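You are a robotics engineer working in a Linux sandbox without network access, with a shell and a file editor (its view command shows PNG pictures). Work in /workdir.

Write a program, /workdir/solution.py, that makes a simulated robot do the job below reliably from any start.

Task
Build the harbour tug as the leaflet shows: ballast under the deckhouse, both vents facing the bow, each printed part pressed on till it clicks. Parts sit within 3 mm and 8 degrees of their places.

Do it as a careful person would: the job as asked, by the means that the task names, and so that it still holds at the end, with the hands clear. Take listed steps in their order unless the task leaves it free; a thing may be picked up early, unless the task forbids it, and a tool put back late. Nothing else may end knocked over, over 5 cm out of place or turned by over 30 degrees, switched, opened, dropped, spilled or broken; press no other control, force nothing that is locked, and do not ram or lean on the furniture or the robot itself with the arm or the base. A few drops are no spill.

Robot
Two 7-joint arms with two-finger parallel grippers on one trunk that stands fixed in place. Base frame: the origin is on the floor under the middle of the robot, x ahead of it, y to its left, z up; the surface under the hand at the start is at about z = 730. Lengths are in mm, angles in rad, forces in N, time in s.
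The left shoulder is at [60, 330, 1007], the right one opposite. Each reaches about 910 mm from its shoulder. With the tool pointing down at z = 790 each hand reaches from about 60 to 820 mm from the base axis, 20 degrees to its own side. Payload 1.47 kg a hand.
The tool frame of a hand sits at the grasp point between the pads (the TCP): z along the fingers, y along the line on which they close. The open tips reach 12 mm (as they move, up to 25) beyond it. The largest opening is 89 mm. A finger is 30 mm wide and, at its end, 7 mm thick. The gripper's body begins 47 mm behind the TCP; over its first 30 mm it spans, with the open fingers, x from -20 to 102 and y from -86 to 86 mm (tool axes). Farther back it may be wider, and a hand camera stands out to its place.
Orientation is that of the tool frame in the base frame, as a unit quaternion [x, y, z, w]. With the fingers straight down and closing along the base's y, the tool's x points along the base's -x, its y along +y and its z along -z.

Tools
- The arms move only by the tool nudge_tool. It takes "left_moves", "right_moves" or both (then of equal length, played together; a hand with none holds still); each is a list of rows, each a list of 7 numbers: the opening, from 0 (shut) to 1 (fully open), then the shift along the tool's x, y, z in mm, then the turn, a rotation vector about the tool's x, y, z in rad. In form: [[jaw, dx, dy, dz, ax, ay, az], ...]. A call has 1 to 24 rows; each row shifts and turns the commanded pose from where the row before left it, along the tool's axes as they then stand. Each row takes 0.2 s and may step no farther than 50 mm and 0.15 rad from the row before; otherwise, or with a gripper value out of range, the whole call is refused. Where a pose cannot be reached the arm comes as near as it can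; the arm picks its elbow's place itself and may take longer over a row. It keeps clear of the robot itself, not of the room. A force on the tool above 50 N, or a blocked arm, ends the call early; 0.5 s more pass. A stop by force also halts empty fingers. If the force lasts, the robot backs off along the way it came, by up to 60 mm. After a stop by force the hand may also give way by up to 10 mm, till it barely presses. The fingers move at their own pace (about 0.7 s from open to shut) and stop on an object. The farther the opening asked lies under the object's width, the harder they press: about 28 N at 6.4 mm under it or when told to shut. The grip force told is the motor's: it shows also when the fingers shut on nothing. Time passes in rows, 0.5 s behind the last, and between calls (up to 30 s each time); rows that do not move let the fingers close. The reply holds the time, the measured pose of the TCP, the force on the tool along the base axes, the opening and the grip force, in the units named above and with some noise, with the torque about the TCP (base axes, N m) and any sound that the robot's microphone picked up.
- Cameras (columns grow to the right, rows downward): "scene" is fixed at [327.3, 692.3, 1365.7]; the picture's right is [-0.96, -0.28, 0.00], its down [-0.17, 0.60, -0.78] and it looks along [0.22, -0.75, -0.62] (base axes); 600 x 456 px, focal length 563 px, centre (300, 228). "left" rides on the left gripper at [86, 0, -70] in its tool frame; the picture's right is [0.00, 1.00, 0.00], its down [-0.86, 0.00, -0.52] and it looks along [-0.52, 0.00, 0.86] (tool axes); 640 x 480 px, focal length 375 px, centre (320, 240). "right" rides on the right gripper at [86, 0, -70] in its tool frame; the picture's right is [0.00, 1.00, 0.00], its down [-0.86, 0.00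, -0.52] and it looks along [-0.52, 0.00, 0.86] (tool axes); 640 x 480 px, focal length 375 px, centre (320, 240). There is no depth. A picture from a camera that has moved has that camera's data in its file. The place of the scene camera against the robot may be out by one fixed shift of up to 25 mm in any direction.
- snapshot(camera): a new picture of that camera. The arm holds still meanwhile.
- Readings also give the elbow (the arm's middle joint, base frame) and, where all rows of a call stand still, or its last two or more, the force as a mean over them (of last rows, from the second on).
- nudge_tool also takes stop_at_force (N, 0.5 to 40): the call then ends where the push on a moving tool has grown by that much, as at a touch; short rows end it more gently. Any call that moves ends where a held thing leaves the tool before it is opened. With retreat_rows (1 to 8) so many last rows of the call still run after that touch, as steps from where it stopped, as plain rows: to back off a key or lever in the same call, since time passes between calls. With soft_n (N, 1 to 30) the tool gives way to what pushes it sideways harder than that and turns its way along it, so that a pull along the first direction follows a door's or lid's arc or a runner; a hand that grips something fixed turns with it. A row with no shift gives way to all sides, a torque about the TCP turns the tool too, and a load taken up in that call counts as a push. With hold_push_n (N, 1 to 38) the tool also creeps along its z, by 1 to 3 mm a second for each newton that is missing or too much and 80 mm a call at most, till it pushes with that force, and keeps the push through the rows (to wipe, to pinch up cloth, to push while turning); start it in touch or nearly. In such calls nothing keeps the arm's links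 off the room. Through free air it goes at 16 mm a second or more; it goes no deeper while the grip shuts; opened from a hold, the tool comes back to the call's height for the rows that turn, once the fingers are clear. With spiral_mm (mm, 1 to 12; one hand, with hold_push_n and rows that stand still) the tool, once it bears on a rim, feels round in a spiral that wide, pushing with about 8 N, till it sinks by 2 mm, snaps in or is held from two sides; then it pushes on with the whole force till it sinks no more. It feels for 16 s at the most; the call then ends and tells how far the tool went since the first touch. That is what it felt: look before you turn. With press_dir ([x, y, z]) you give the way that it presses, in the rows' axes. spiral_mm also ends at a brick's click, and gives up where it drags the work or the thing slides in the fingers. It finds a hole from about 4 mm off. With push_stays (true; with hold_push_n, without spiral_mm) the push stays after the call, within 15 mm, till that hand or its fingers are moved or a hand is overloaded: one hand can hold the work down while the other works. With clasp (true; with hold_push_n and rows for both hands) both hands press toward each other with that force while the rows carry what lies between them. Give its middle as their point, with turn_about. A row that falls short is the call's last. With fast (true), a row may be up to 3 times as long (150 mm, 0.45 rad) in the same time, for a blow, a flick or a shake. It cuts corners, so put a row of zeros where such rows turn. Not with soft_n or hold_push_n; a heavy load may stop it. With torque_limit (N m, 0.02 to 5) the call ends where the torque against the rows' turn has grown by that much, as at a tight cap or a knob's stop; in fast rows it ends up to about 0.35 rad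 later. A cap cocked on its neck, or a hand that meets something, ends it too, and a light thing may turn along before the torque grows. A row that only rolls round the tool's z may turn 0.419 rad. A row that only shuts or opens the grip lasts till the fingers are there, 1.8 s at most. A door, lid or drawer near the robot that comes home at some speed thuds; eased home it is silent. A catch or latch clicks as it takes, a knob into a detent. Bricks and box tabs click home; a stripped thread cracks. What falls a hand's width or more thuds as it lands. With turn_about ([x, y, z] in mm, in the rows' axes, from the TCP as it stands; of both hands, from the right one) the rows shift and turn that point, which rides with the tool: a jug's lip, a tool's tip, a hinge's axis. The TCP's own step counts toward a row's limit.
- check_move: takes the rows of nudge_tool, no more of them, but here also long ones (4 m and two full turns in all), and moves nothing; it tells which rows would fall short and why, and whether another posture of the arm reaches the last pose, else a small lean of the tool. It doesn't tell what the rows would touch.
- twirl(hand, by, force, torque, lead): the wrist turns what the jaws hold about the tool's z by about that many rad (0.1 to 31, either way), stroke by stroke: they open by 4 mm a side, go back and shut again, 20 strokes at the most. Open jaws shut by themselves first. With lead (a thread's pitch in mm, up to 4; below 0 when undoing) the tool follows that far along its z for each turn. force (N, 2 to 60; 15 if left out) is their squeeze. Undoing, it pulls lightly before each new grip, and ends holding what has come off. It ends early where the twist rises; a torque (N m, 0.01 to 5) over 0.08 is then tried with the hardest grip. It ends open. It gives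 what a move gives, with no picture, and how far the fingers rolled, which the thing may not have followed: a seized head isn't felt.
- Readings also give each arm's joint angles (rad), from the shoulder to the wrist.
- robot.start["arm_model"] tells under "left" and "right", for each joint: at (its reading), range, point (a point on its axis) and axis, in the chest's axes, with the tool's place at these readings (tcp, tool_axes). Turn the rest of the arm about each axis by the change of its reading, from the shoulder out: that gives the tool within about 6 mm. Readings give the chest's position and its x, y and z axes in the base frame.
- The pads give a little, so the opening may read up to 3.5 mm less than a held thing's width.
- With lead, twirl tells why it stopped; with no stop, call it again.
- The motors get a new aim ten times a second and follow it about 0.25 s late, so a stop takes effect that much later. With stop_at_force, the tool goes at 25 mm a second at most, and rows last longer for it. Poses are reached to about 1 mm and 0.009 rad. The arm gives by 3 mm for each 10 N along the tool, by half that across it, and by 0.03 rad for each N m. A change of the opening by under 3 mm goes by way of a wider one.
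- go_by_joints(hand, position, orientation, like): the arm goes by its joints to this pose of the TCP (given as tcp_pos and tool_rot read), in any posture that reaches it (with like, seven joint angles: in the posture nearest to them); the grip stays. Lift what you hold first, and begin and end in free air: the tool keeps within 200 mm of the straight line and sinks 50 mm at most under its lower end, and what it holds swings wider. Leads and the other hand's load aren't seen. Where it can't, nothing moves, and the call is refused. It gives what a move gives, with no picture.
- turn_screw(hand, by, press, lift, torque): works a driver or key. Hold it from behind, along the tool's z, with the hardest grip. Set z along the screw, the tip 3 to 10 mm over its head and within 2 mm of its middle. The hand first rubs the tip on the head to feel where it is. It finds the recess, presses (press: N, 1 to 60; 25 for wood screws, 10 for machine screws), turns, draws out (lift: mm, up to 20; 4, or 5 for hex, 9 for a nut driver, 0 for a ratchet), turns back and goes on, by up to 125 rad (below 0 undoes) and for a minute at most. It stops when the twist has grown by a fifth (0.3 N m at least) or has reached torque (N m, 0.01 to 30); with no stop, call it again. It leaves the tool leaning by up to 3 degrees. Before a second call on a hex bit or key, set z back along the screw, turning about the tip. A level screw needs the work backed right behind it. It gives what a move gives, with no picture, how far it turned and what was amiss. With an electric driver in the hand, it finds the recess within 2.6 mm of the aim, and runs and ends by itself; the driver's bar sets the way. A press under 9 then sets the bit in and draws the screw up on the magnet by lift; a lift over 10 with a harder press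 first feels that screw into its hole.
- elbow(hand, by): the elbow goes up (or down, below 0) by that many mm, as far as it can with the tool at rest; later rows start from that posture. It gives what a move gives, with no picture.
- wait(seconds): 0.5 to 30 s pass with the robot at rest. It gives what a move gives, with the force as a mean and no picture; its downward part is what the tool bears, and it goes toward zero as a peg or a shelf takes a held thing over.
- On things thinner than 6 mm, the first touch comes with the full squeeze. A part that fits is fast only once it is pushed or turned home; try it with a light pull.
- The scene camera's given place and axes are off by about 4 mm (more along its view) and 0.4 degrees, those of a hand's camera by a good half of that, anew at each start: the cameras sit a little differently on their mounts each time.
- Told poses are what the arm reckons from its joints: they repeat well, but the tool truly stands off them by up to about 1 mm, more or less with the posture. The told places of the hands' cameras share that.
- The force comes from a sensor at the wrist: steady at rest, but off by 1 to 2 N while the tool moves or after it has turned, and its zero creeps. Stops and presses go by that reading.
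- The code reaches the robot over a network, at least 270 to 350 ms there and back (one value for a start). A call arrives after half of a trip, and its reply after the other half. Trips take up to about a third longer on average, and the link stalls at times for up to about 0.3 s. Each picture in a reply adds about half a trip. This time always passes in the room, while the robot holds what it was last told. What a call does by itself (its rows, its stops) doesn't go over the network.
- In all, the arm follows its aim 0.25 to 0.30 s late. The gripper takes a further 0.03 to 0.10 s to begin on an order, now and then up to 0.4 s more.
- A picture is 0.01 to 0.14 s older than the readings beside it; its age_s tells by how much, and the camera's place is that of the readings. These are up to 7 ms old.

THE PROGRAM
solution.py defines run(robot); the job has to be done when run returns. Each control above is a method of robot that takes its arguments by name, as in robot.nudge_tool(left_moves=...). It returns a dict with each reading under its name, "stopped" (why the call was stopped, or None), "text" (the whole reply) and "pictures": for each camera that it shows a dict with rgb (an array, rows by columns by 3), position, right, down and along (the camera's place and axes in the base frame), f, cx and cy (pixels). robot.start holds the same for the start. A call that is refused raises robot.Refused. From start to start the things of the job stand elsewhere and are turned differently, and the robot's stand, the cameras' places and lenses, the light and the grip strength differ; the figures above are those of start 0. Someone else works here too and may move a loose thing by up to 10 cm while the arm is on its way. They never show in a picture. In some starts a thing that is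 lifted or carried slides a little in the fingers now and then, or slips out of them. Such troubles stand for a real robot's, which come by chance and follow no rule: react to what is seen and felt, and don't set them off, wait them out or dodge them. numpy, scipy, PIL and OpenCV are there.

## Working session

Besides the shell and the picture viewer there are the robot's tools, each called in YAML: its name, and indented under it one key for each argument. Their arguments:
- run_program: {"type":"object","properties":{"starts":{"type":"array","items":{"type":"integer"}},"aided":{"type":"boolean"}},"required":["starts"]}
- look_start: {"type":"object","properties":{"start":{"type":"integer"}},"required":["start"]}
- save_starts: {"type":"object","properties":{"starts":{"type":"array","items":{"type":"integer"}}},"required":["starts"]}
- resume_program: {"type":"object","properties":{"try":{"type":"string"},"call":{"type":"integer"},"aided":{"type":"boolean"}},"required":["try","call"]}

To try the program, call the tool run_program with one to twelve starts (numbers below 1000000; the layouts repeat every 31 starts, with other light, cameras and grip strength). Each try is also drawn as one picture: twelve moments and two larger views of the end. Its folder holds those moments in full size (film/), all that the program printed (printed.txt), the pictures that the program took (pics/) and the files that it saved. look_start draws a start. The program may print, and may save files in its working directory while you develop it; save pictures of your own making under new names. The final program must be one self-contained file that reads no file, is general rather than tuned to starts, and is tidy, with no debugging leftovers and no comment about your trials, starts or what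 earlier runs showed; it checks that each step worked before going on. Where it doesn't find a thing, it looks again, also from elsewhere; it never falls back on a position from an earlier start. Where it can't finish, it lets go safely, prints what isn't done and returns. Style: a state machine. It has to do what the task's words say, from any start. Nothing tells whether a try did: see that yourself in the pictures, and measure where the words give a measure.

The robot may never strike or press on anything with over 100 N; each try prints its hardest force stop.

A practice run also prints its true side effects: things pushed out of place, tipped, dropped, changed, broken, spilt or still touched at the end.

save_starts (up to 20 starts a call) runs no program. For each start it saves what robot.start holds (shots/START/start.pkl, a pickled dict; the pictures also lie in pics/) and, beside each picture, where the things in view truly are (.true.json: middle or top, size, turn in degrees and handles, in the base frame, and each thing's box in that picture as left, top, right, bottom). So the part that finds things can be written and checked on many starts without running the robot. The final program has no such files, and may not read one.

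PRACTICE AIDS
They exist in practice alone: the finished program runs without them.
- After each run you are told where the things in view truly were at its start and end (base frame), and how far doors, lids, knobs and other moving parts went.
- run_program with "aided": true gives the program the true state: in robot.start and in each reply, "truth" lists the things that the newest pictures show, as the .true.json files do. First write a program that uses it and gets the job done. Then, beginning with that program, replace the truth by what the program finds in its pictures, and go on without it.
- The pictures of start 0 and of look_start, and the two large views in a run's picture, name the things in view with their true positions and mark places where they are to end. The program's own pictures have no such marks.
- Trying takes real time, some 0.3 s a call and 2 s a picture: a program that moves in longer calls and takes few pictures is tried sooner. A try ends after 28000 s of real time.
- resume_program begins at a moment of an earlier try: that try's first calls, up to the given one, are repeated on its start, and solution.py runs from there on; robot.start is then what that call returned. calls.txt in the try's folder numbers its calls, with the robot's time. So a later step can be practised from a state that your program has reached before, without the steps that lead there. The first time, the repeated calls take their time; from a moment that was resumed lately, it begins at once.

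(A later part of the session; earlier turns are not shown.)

View /workdir/dev/m.png

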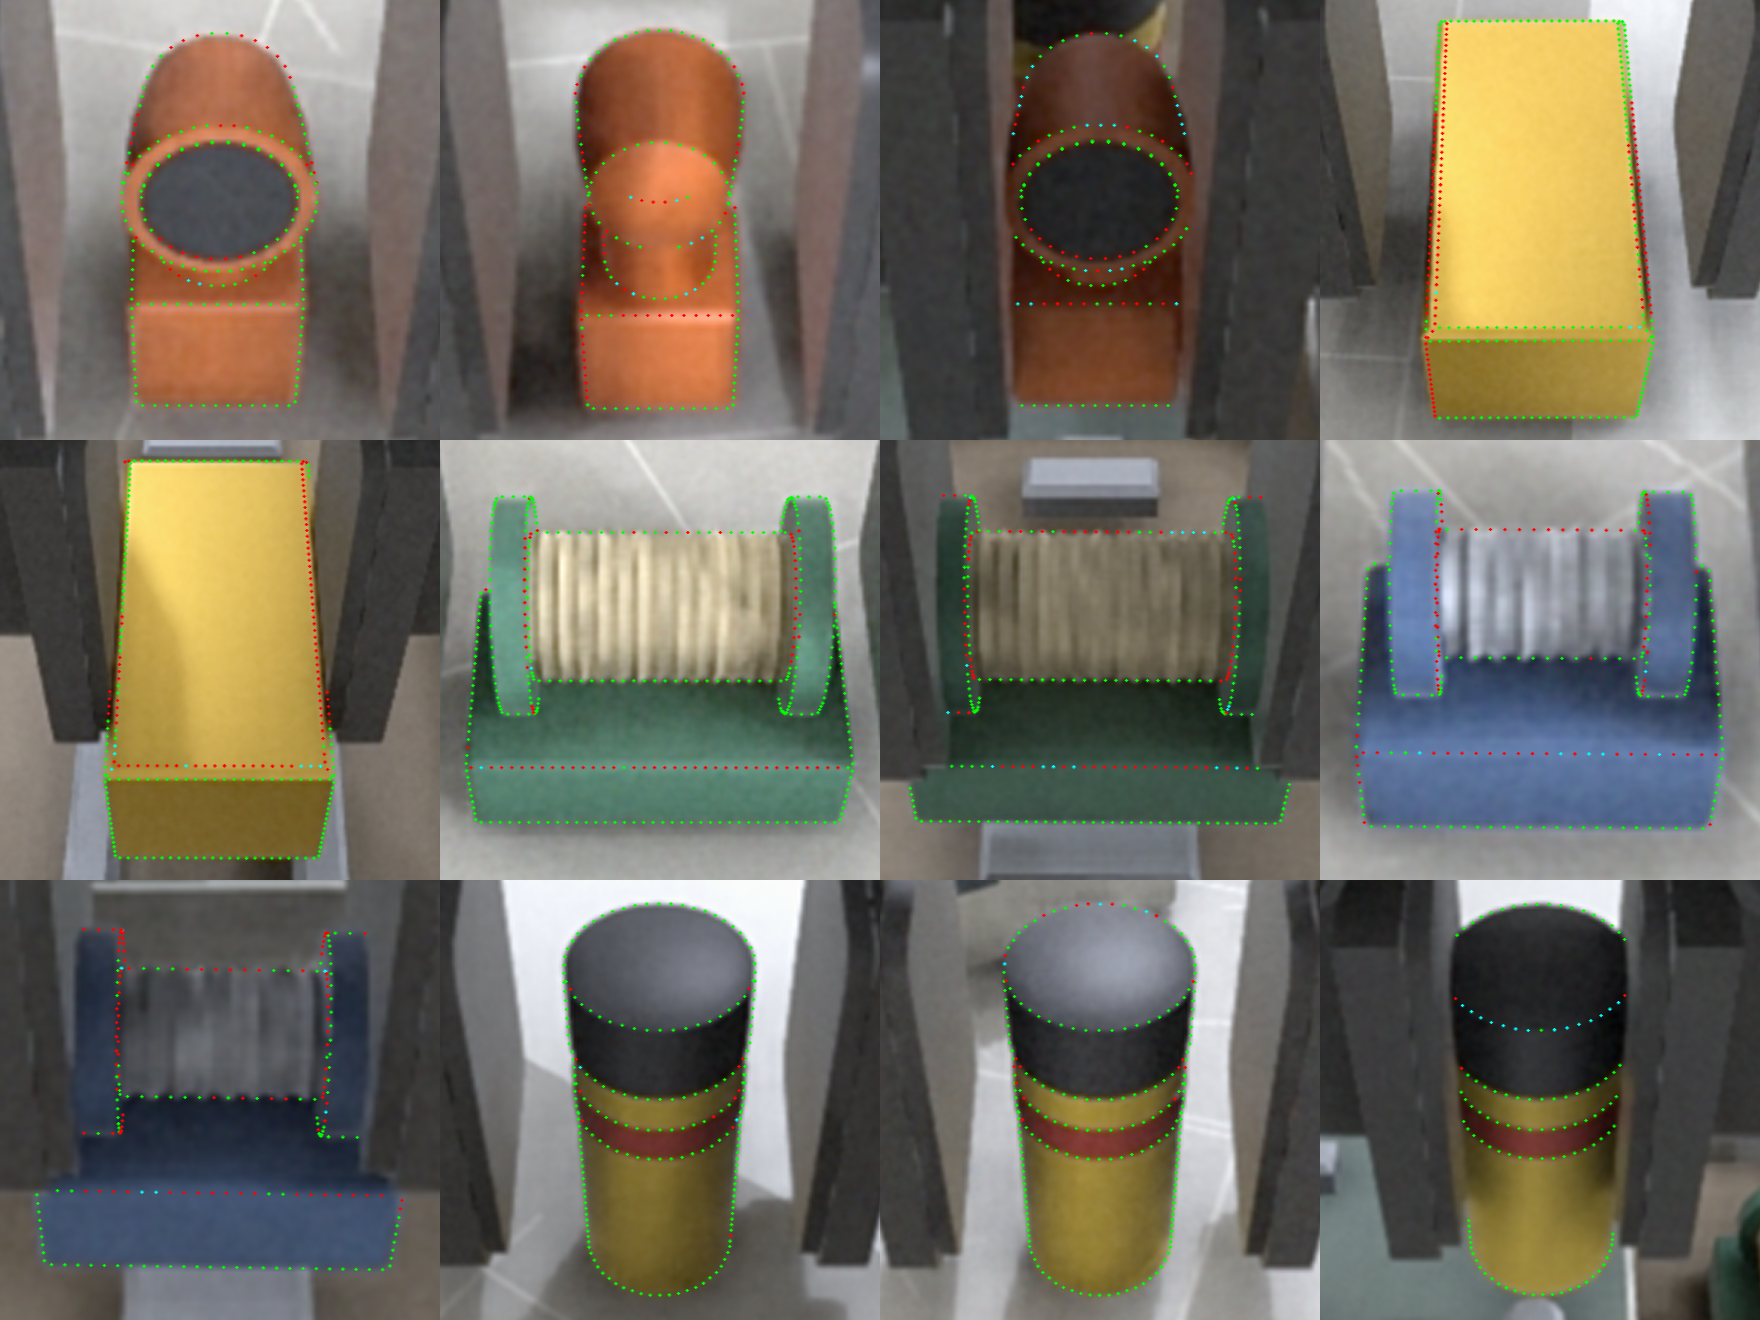

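```bash
cd /workdir; ls; ls src dev; wc -l src/*.py; cat src/a_geometry.py src/b_models.py
```

```text
dev
pics
runs
shots
solution.py
src
start0
dev:
allt.pkl
b2.py
base.py
bundle.py
crops.py
e1.py
e2.py
e3.py
fingerfit.py
fingers.pkl
fit.pkl
kin.py
lay.py
lib.py
m.png
m1.png
mk.sh
mont.py
ortho.py
params.py
scenes0.png
scenes1.png
scenes2.png
x1.py
x2.py
x3.py
x4.py
x4h.py

src:
a_geometry.py
b_models.py
c_edges.py
d_fit.py
e_kinematics.py
f_arm.py
  170 src/a_geometry.py
   98 src/b_models.py
  142 src/c_edges.py
   63 src/d_fit.py
   61 src/e_kinematics.py
   79 src/f_arm.py
  613 total
import itertools
from dataclasses import dataclass

import cv2
import numpy as np
from scipy.spatial.transform import Rotation

# ----------------------------------------------------------------------------
# Poses (4 x 4 matrices; mm and rad)
# ----------------------------------------------------------------------------

UP = np.array([0.0, 0.0, 1.0])


def pose(at=(0, 0, 0), turn=(0, 0, 0)):
    """A pose from a place and a rotation vector or matrix."""
    turn = np.asarray(turn, float)
    T = np.eye(4)
    T[:3, :3] = turn if turn.ndim == 2 else cv2.Rodrigues(turn)[0]
    T[:3, 3] = at
    return T


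def inverse(T):
    return pose(-T[:3, :3].T @ T[:3, 3], T[:3, :3].T)


def apply(T, points):
    return np.asarray(points, float) @ T[:3, :3].T + T[:3, 3]


def shifted(T, by):
    return pose(T[:3, 3] + by, T[:3, :3])


def turn_of(R):
    return Rotation.from_matrix(R[:3, :3]).as_rotvec()


def distance(A, B):
    return float(np.linalg.norm(A[:3, 3] - B[:3, 3]))


def angle(A, B):
    return float(np.arccos(np.clip((np.trace(A[:3, :3].T @ B[:3, :3]) - 1) / 2, -1, 1)))


def unit(v):
    return v / np.maximum(np.linalg.norm(v, axis=-1, keepdims=True), 1e-9)


# ----------------------------------------------------------------------------
# Shapes: unions of convex solids
# ----------------------------------------------------------------------------

class Solid:
    """A convex solid of one paint, lofted through rings of equally many corners."""

    def __init__(self, paint, rings, traced=True):
        rings = np.array(rings, float)
        count, k = rings.shape[:2]
        self.paint, self.rings, self.traced = paint, rings, traced
        self.corners = rings.reshape(-1, 3)
        ahead = np.roll(rings, -1, axis=1)
        sides = np.cross(ahead[1:] - rings[:-1], rings[1:] - ahead[:-1]).reshape(-1, 3)
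        caps = [np.cross(rings[i], ahead[i]).sum(0) for i in (0, -1)]
        normals = unit(np.vstack([sides, caps]))
        anchors = np.vstack([rings[:-1].reshape(-1, 3), rings[[0, -1], 0]])
        outward = np.sum(normals * (anchors - self.corners.mean(0)), 1)
        self.normals = normals * np.sign(outward)[:, None]
        self.offsets = np.sum(self.normals * anchors, 1)
        edges = []
        for i, j in itertools.product(range(count if traced else 0), range(k)):
            here, last = i * k + j, i == count - 1
            edges.append((here, i * k + (j + 1) % k,
                          here - k if i else len(sides), len(sides) + 1 if last else here))
            if not last:
                edges.append((here, here + k, here, i * k + (j - 1) % k))
        self.edges = np.array(edges, int).reshape(-1, 4)

    def moved(self, T):
        return Solid(self.paint, apply(T, self.rings), self.traced)


def block(paint, size, z, at=(0, 0), chamfer=0.0, traced=True):
    """A box between the heights z, with its top edges chamfered."""
    def ring(inset, height):
        return [(at[0] + sx * (size[0] / 2 - inset), at[1] + sy * (size[1] / 2 - inset), height)
                for sx, sy in ((1, 1), (-1, 1), (-1, -1), (1, -1))]
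    rings = [ring(0, z[0]), ring(0, z[1] - chamfer)]
    if chamfer:
        rings.append(ring(chamfer, z[1]))
    return Solid(paint, rings, traced)


def turned(paint, profile, axis=2, at=(0, 0, 0), sides=16, traced=True):
    """A body of revolution; the profile lists (place along the axis, radius)."""
    turns = 2 * np.pi * (np.arange(sides) + 0.5) / sides
    swell = 3 / (1 + 2 * np.cos(np.pi / sides))
    rings = [np.c_[np.full(sides, h), swell * r * np.cos(turns), swell * r * np.sin(turns)]
             for h, r in profile]
    return Solid(paint, np.roll(rings, axis, axis=2) + at, traced)


class Shape:
    """Solids gathered into arrays, for casting rays, tracing outlines and testing room."""

    def __init__(self, solids):
        self.solids = solids
        self.corners = np.vstack([s.corners for s in solids])
        self.normals = np.vstack([s.normals for s in solids])
        self.offsets = np.concatenate([s.offsets for s in solids])
        self.paints = np.array([PAINT_NAMES.index(s.paint) for s in solids])
        corner0 = np.cumsum([0] + [len(s.corners) for s in solids])
        self.first_face = np.cumsum([0] + [len(s.normals) for s in solids])[:-1]
        self.edges = np.vstack([s.edges + (c, c, f, f)
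                                for s, c, f in zip(solids, corner0, self.first_face)])
        self.creased = np.sum(self.normals[self.edges[:, 2]] * self.normals[self.edges[:, 3]], 1) < 0.8
        self.low, self.high = self.corners.min(0), self.corners.max(0)
        self.middle = (self.low + self.high) / 2
        self.radius = np.linalg.norm(self.corners - self.middle, axis=1).max()

    def cast(self, eye, rays):
        """Range and paint of what unit rays from the eye hit first (inf and -1 for a miss)."""
        reach = np.full(len(rays), np.inf)
        paint = np.full(len(rays), -1)
        to_middle = self.middle - eye
        near = np.flatnonzero(to_middle @ to_middle - (rays @ to_middle) ** 2 < self.radius ** 2)
        if len(near):
            rate = (rays[near] @ self.normals.T).astype(np.float32)
            rate[np.abs(rate) < 1e-7] = 1e-7
            at = (self.offsets - self.normals @ eye).astype(np.float32) / rate
            enter = np.maximum.reduceat(np.where(rate < 0, at, -np.inf), self.first_face, axis=1)
            leave = np.minimum.reduceat(np.where(rate > 0, at, np.inf), self.first_face, axis=1)
            enter[(enter > leave) | (enter < 0)] = np.inf
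            reach[near] = enter.min(1)
            paint[near] = np.where(np.isfinite(reach[near]), self.paints[enter.argmin(1)], -1)
        return reach, paint

    def outline(self, eye, spacing):
        """Edges and fractions along them: even samples of the contours and creases facing the eye."""
        facing = self.normals @ eye > self.offsets
        one, other = facing[self.edges[:, 2]], facing[self.edges[:, 3]]
        edges = self.edges[(one != other) | (one & self.creased)]
        lengths = np.linalg.norm(self.corners[edges[:, 1]] - self.corners[edges[:, 0]], axis=1)
        counts = np.maximum(np.round(lengths / spacing), 1).astype(int)
        which = np.repeat(np.arange(len(edges)), counts)
        within = np.arange(len(which)) - (np.cumsum(counts) - counts)[which]
        return edges[which], (within + 0.5) / counts[which]

    def gap(self, points):
        """How far each point lies outside the shape (a lower bound; below 0 inside)."""
        outside = points @ self.normals.T - self.offsets
        return np.maximum.reduceat(outside, self.first_face, axis=1).min(1)

    def skin(self, spacing):
        """Points spread over the solids' surfaces."""
        axes = [np.linspace(a, b, int((b - a) / spacing) + 2) for a, b in zip(self.low, self.high)]
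        grid = np.stack(np.meshgrid(*axes), -1).reshape(-1, 3)
        points = [self.corners]
        for solid in self.solids:
            outside = grid @ solid.normals.T - solid.offsets
            face, depth = outside.argmax(1), outside.max(1)
            close = np.abs(depth) < 0.55 * spacing
            onto = grid[close] - depth[close, None] * solid.normals[face[close]]
            points.append(np.clip(onto, solid.corners.min(0), solid.corners.max(0)))
        points = np.vstack(points)
        return points[np.unique(np.round(points / (0.7 * spacing)), axis=0, return_index=True)[1]]


# ----------------------------------------------------------------------------
# The kit and the gripper. A part's frame is at the middle of its foot, with x
# toward the bow once it is mounted.
# ----------------------------------------------------------------------------

PAINTS = {
    "white": (1.0, 1.0, 0.95), "peg": (0.72, 0.75, 0.8), "grey": (0.45, 0.46, 0.48),
    "black": (0.2, 0.2, 0.22), "glass": (0.25, 0.28, 0.3), "hand": (0.15, 0.15, 0.15),
    "yellow": (0.8, 0.6, 0.12), "orange": (0.95, 0.42, 0.17), "red": (0.65, 0.2, 0.18),
    "green": (0.2, 0.42, 0.3), "sage": (0.45, 0.56, 0.5), "blue": (0.17, 0.26, 0.45),
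    "rope": (0.8, 0.7, 0.5), "deck": (0.62, 0.52, 0.38), "wood": (0.5, 0.35, 0.2),
}
PAINT_NAMES = list(PAINTS)
SIDES = (1, -1)
DECK = 42.5


def hull_solids(outlined):
    """The hull on its stand. Its pegs are known exactly, its outline only roughly."""
    half = [(-147.5, 18.9, 48), (-141.5, 29.7, 48), (-131.5, 38, 48), (-119.5, 43.6, 48), (-101.5, 46.3, 48),
            (58.5, 46.4, 48), (78.5, 43.7, 49), (98.5, 36.6, 50.5), (118.5, 25.2, 52), (133.5, 14, 54.5)]
    rail = np.array([(-150, 0, 48), *half, (146, 0, 55), *[(x, -y, z) for x, y, z in half[::-1]]])
    outer = rail[:, :2]
    inward = unit(np.roll(outer, -1, 0) - outer)[:, ::-1] * (1, -1)
    mitre = inward + np.roll(inward, 1, 0)
    inner = outer + 3.6 * mitre / np.sum(mitre * inward, 1)[:, None]

    def slab(paint, ring, z):
        return Solid(paint, [np.c_[ring, np.full(len(ring), h)] for h in z], traced=False)

    def post(k):
        return [(*outer[k], DECK - 5), rail[k], (*inner[k], rail[k, 2]), (*inner[k], DECK - 5)]

    return [block("wood", (323, 119.5), (0, 17.5), traced=outlined),
            slab("black", outer, (17, DECK - 0.1)), slab("deck", inner, (DECK - 0.1, DECK)),
            *[Solid("black", [post(k - 1), post(k)], outlined) for k in range(len(rail))],
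            *[block("peg", size, (DECK, DECK + 5), (x, 0), 1) for x, size in (
                (-126.5, (8, 20)), (-95.6, (7, 24)), (-61.7, (14, 26)), (101.7, (10, 16)))],
            *[block("peg", (83.8, 7.1), (DECK, DECK + 7), (20, s * 16.05), 1) for s in SIDES],
            *[block("peg", (16.5, 25), (DECK, DECK + 7), (20 + s * 33.65, 0), 1) for s in SIDES]]


BALLAST = [block("yellow", (49.8, 23.9), (0.6, 17.8), chamfer=1)]
DECKHOUSE = [block("white", (109.8, 51.9), (0.4, 25.9)), block("sage", (107.7, 49.8), (25.9, 26)),
             block("peg", (24, 28), (26, 32), (32, 0), 1),
             *[block("peg", (5.7, 5.7), (26, 33.9), (-9, s * 16), 1) for s in SIDES],
             *[turned("peg", [(26, 4), (32.9, 4), (33.9, 3)], at=(-41, s * 14, 0)) for s in SIDES]]
WINCH = [block("green", (23.6, 37.4), (0.4, 9.6)), turned("rope", [(-12, 6.8), (12, 6.8)], 1, (0, 0, 19)),
         *[turned("green", [(s * 12, 9.9), (s * 15, 9.9)], 1, (0, 0, 19)) for s in SIDES]]
WINDLASS = [block("blue", (17.7, 25.6), (0.5, 9.5)), turned("grey", [(-7, 4.35), (7, 4.35)], 1, (0, 0, 16)),
            *[turned("blue", [(s * 7, 6.9), (s * 10, 6.9)], 1, (0, 0, 16)) for s in SIDES]]
BOLLARD = [block("black", (13.7, 33.4), (0.2, 9.3)), block("black", (4.5, 31.6), (15.2, 19.2)),
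           *[turned("black", [(9.3, 3.9), (23.6, 3.9)], at=(0, s * 10, 0)) for s in SIDES],
           *[turned("black", [(23.6, 5.1), (25.5, 5.1)], at=(0, s * 10, 0)) for s in SIDES]]
RAFT = [block("grey", (15.2, 29.4), (0, 9.2)),
        turned("orange", [(-19, 4.8), (-16.4, 7.9), (16.4, 7.9), (19, 4.8)], 1, (0, 0, 15.7)),
        *[turned("white", [(s * 7.85, 8.1), (s * 10.15, 8.1)], 1, (0, 0, 15.7)) for s in SIDES]]
FUNNEL = [turned("yellow", [(0.8, 8.35), (31.7, 8.35)]), turned("red", [(23.6, 8.45), (27.6, 8.45)]),
          turned("black", [(31.7, 8.6), (39.8, 8.6)])]
VENT = [block("orange", (12.4, 12.4), (0, 11.5)), turned("orange", [(11.5, 4.45), (21.6, 4.45)]),
        turned("orange", [(-4, 5.15), (6.45, 6.5)], 0, (0, 0, 21.6)),
        turned("black", [(6.45, 5.2), (6.55, 5.2)], 0, (0, 0, 21.6))]
WHEELHOUSE = [block("white", (35.7, 39.7), (0.7, 23.8)), block("peg", (21.8, 25.8), (23.8, 29), chamfer=1),
              *[block("glass", (8, 39.9), (11.5, 20.6), (k * 11, 0)) for k in (-1, 0, 1)],
              *[block("glass", (35.9, 9), (11.5, 20.6), (0, k * 12)) for k in (-1, 0, 1)]]
ROOF = [block("red", (41.3, 45.2), (0.6, 9.2)), turned("peg", [(9.2, 3), (16.8, 3), (17.8, 2)])]
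MAST = [turned("white", [(0.2, 7.5), (16, 7.5), (17.6, 1.8)]), turned("white", [(17.6, 1.8), (54, 1.8)]),
        *[turned("yellow", [(z, 3.9), (z + 5.2, 2.7)]) for z in (29.2, 38.2, 47.1)]]


def fingertip(gap):
    """How far the fingertips reach beyond the TCP."""
    return np.sqrt(55 ** 2 - (gap / 2 - 8.94) ** 2) - 30.04


def finger_solids(gap):
    tip, g = fingertip(gap), gap / 2

    def plate(y, half, z, corner):
        ring = [(half, z[0]), (half, z[1] - corner), (half - 0.3 * corner, z[1] - 0.3 * corner), (half - corner, z[1])]
        ring += [(-x, h) for x, h in ring[::-1]]
        return Solid("hand", [[(x, side, h) for x, h in ring] for side in y])

    return [solid for s in SIDES for solid in (
        plate((s * g, s * (g + 1.5)), 14.6, (tip - 38, tip - 1.25), 2.5),
        plate((s * (g + 1.5), s * (g + 6.85)), 15.9, (tip - 36, tip - 0.8), 2.5),
        plate((s * (g + 1.5), s * (g + 13.8)), 7.9, (tip - 46, tip - 9.8), 2.8),
        block("hand", (33, 18), (tip - 80, tip - 38), (0, s * (g + 10.5)), traced=False),
        block("hand", (30, 30), (tip - 80, tip - 45), (0, s * (g + 27)), traced=False))]


PALM = [block("hand", (70, 104), (-153, -47)), block("hand", (36, 40), (-100, -62), (90, 0)),
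        block("hand", (70, 20), (-135, -85), (55, 0)), block("hand", (27, 38), (-122, -80), (-43, 0)),
        turned("hand", [(-340, 60), (-153, 60)], sides=8)]
CAMERA_MOUNT = pose((85.7, 0, -70.5), Rotation.from_matrix(
    [[0, -0.8557, -0.5174], [1, 0, 0], [0, -0.5174, 0.8557]]).as_matrix())
```

```bash
cd /workdir; cat src/c_edges.py src/d_fit.py
```

```text
# ----------------------------------------------------------------------------
# Pictures, and fitting a shape's outline to the edges in them
# ----------------------------------------------------------------------------

PAINT_RGB = np.array(list(PAINTS.values()) + [(0.75, 0.75, 0.75)])   # last: unknown ground
PAINT_LIGHT = PAINT_RGB.mean(1)
PAINT_TINT = PAINT_RGB - PAINT_LIGHT[:, None]


def colour_cast(images):
    """The camera's tint, taken from the near-grey pixels that fill most of its pictures."""
    pixels = np.vstack([rgb[2::4, 2::4].reshape(-1, 3) for rgb in images]).astype(float)
    light = pixels.mean(1)
    usable = (light > 60) & (pixels.max(1) < 245)
    tints = pixels[usable] / light[usable, None]
    cast = np.ones(3)
    for width in (0.25, 0.12, 0.06, 0.04):
        cast = np.median(tints[np.linalg.norm(tints - cast, axis=1) < width], axis=0)
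    return cast


class Picture:
    """A white-balanced picture with its camera's pose (x right, y down, z along the view)."""

    def __init__(self, shot, cast, mount_error=np.eye(4)):
        axes = np.array([shot["right"], shot["down"], shot["along"]], float).T
        self.told = pose(shot["position"], Rotation.from_matrix(axes).as_matrix())
        self.camera = self.told @ mount_error
        self.focal = shot["f"]
        self.centre = np.array([shot["cx"], shot["cy"]]) - 0.5
        image = shot["rgb"].astype(np.float32) / np.float32(cast)
        self.image = cv2.GaussianBlur(image / np.percentile(image.mean(2), 90), (0, 0), 0.6).astype(np.float32)
        self.hand = []          # the (shape, pose) of the fingers and of what they hold

    @property
    def eye(self):
        return self.camera[:3, 3]

    def project(self, points):
        local = (points - self.eye) @ self.camera[:3, :3]
        return self.centre + self.focal * local[..., :2] / np.maximum(local[..., 2:], 1.0)

    def rays(self, pixels):
        flat = (pixels - self.centre) / self.focal
        return unit(np.concatenate([flat, np.ones_like(flat[..., :1])], -1)) @ self.camera[:3, :3].T

    def inside(self, pixels, margin=2):
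        size = np.array(self.image.shape[1::-1])
        return np.all((pixels > margin) & (pixels < size - 1 - margin), axis=-1)

    def sample(self, pixels):
        return cv2.remap(self.image, pixels.astype(np.float32), None, cv2.INTER_LINEAR,
                         borderMode=cv2.BORDER_REPLICATE)

    def cast(self, things, pixels):
        """Range, paint and index of the (shape, pose) that each pixel should show."""
        rays = self.rays(pixels)
        reach = np.full(len(rays), np.inf)
        paint, owner = np.full(len(rays), -1), np.full(len(rays), -1)
        for index, (shape, T) in enumerate(things):
            its_reach, its_paint = shape.cast(apply(inverse(T), self.eye), rays @ T[:3, :3])
            nearer = its_reach < reach
            reach[nearer], paint[nearer], owner[nearer] = its_reach[nearer], its_paint[nearer], index
        return reach, paint, owner


class Trace:
    """Visible points on a shape's outline in one picture, with the contrast expected at each."""

    def __init__(self, picture, shape, T, others=()):
        self.picture = picture
        eye = apply(inverse(T), picture.eye)
        scale = np.linalg.norm(eye - shape.middle) / picture.focal
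        edges, along = shape.outline(eye, max(3 * scale, shape.radius / 60))
        start, end = shape.corners[edges[:, 0]], shape.corners[edges[:, 1]]
        points, tangents = start + (end - start) * along[:, None], unit(end - start)
        pixels, across = self.locate(apply(T, points), tangents @ T[:3, :3].T)
        keep = picture.inside(pixels, 4)
        things = [(shape, T), *others]
        far = np.linalg.norm(points - eye, axis=1)
        keep[keep] = picture.cast(things, pixels[keep])[0] > far[keep] - 0.3
        pixels, across, far = pixels[keep], across[keep], far[keep]
        sides = [picture.cast(things, pixels + side * across)[1] for side in (-0.9, 0.9)]
        clear = np.ones(len(far), bool)
        for side in (-3, 3):
            clear &= picture.cast(others, pixels + side * across)[0] > far - 1.5
        keep[keep] = clear
        self.edges, self.along = edges[keep], along[keep]
        self.points, self.tangents, self.across = points[keep], tangents[keep], across[clear]
        self.expect(sides[0][clear], sides[1][clear])

    def expect(self, before, after):
        """Look for a change of tint where there is one, since shadows have none; else of lightness."""
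        tint = PAINT_TINT[after] - PAINT_TINT[before]
        ratio = np.log(PAINT_LIGHT[after] / PAINT_LIGHT[before])
        tinted = np.linalg.norm(tint, axis=1) > 0.11
        stark = np.abs(ratio) > 0.45
        grey = np.where(ratio < 0, -0.3, 0.3) * (stark | ~tinted)
        self.contrast = unit(tint) * tinted[:, None] + grey[:, None]
        self.signed = tinted | stark
        self.trust = np.where(self.signed, 1.0, np.where(before == after, 0.15, 0.4))

    def locate(self, points, tangents):
        pixels = self.picture.project(points)
        along = unit(self.picture.project(points + 0.1 * tangents) - pixels)
        return pixels, along[:, ::-1] * (1, -1)

    def support(self, poses, width=1.2):
        """For many nearby poses, the summed evidence for the outline (trust.sum() at best)."""
        if not len(self.points):
            return np.zeros(len(poses))
        pixels = self.picture.project(self.points @ poses[:, :3, :3].transpose(0, 2, 1) + poses[:, None, :3, 3])
        step = self.picture.sample(pixels + width * self.across) - self.picture.sample(pixels - width * self.across)
        slope = np.einsum("knc,nc->kn", step, self.contrast)
        slope = np.where(self.signed, slope, np.abs(slope))
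        return (slope / (np.abs(slope) + 0.04)) @ self.trust

    def measure(self, T, search):
        """Per point: its place, pixels per mm of its motion, its miss in pixels, and a weight."""
        picture = self.picture
        points = apply(T, self.points)
        if not len(points):
            return points, points, np.zeros(0), np.zeros(0)
        pixels, across = self.locate(points, self.tangents @ T[:3, :3].T)
        steps = np.arange(-search - 1.5, search + 1.6, 0.5)
        strips = pixels[:, None] + steps[None, :, None] * across[:, None]
        beside = across[:, None, ::-1] * (1, -1)
        colours = sum(picture.sample(strips + k * beside) for k in (-1, 0, 1)) / 3
        profile = np.einsum("nsc,nc->ns", colours, self.contrast)
        slope = profile[:, 2:] - profile[:, :-2]
        slope = np.where(self.signed[:, None], slope, np.abs(slope))
        left, mid, right, steps = slope[:, :-2], slope[:, 1:-1], slope[:, 2:], steps[2:-2]
        peaks = np.where((mid >= left) & (mid > right) & (mid > 0), mid, 0)
        best = np.argmax(np.sqrt(peaks) * np.exp(-(steps / search) ** 2), axis=1)
        left, mid, right, strength = (a[np.arange(len(best)), best] for a in (left, mid, right, peaks))
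        miss = steps[best] + 0.25 * (left - right) / np.minimum(left - 2 * mid + right, -1e-6) * (strength > 0)
        weight = self.trust * strength ** 2 / (strength ** 2 + 0.015 ** 2)
        local = (points - picture.eye) @ picture.camera[:3, :3]
        gain = np.c_[across, -np.sum(across * local[:, :2], 1) / local[:, 2]] * picture.focal / local[:, 2:]
        return points, gain @ picture.camera[:3, :3].T, miss, weight


@dataclass
class Fit:
    pose: np.ndarray
    score: float        # the share of the visible outline that lies on edges
    seen: float         # how much outline there was to go by


def fit(shape, T, pictures, spread, axes=np.eye(3), others=(), expected=None, searches=(4, 3, 2, 1.5, 1.5)):
    """Move the shape from T till its outline lies on the pictures' edges.

    spread tells how far it may shift and turn (about its middle) from the expected pose, along the given axes."""
    expected = T if expected is None else expected
    both = np.kron(np.eye(2), axes)
    stiffness = both @ np.diag(1 / np.square(spread)) @ both.T
    for count, search in enumerate(searches):
        if count % 2 == 0:
            traces = [Trace(p, shape, T, [*p.hand, *others]) for p in pictures]
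        middle = apply(T, shape.middle)
        H = stiffness.copy()
        b = -stiffness @ np.r_[middle - apply(expected, shape.middle), turn_of(T[:3, :3] @ expected[:3, :3].T)]
        found = 0.0
        for trace in traces:
            points, gain, miss, weight = trace.measure(T, search)
            found += np.sum(weight / (1 + (miss / 0.8) ** 4))
            weight = weight / (1 + (miss / (0.3 * search)) ** 2) ** 2 / 0.7 ** 2
            J = np.c_[gain, np.cross(points - middle, gain)]
            H += J.T @ (J * weight[:, None])
            b += J.T @ (weight * miss)
        step = np.linalg.solve(H, b)
        T = pose(middle + step[:3], step[3:]) @ shifted(T, -middle)
    seen = sum(trace.trust.sum() for trace in traces)
    return Fit(T, found / max(seen, 1.0), seen)


def grid(*ranges):
    """All combinations of offsets; each range is (how far to either side, step)."""
    axes = [np.arange(-int(far / step), int(far / step) + 1) * step for far, step in ranges]
    return np.array(list(itertools.product(*axes)), float)


def search(shape, guesses, offsets, pictures, others=(), width=1.5):
    """Each guess, shifted by the offset that suits it best: (evidence, pose), the best first."""
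    results = []
    for T in guesses:
        poses = np.tile(T, (len(offsets), 1, 1))
        poses[:, :3, 3] += offsets
        traces = [Trace(p, shape, T, [*p.hand, *others]) for p in pictures]
        evidence = sum(t.support(poses, width) for t in traces) / (10 + sum(t.trust.sum() for t in traces))
        results.append((evidence.max(), poses[evidence.argmax()]))
    return sorted(results, key=lambda result: -result[0])


def mount_error(pictures, gap):
    """How the hand camera truly sits, against its told place, from the outline of the fingers."""
    fingers = Shape(finger_solids(gap))
    for picture in pictures:
        picture.camera, picture.hand = np.eye(4), []
    told = inverse(CAMERA_MOUNT)
    T = search(fingers, [told], grid((4, 0.5), (4, 0.5), (7, 1)), pictures, width=2)[0][1]
    T = fit(fingers, T, pictures, (2, 2, 3, 0.002, 0.002, 0.002), expected=told).pose
    return told @ inverse(T)
```

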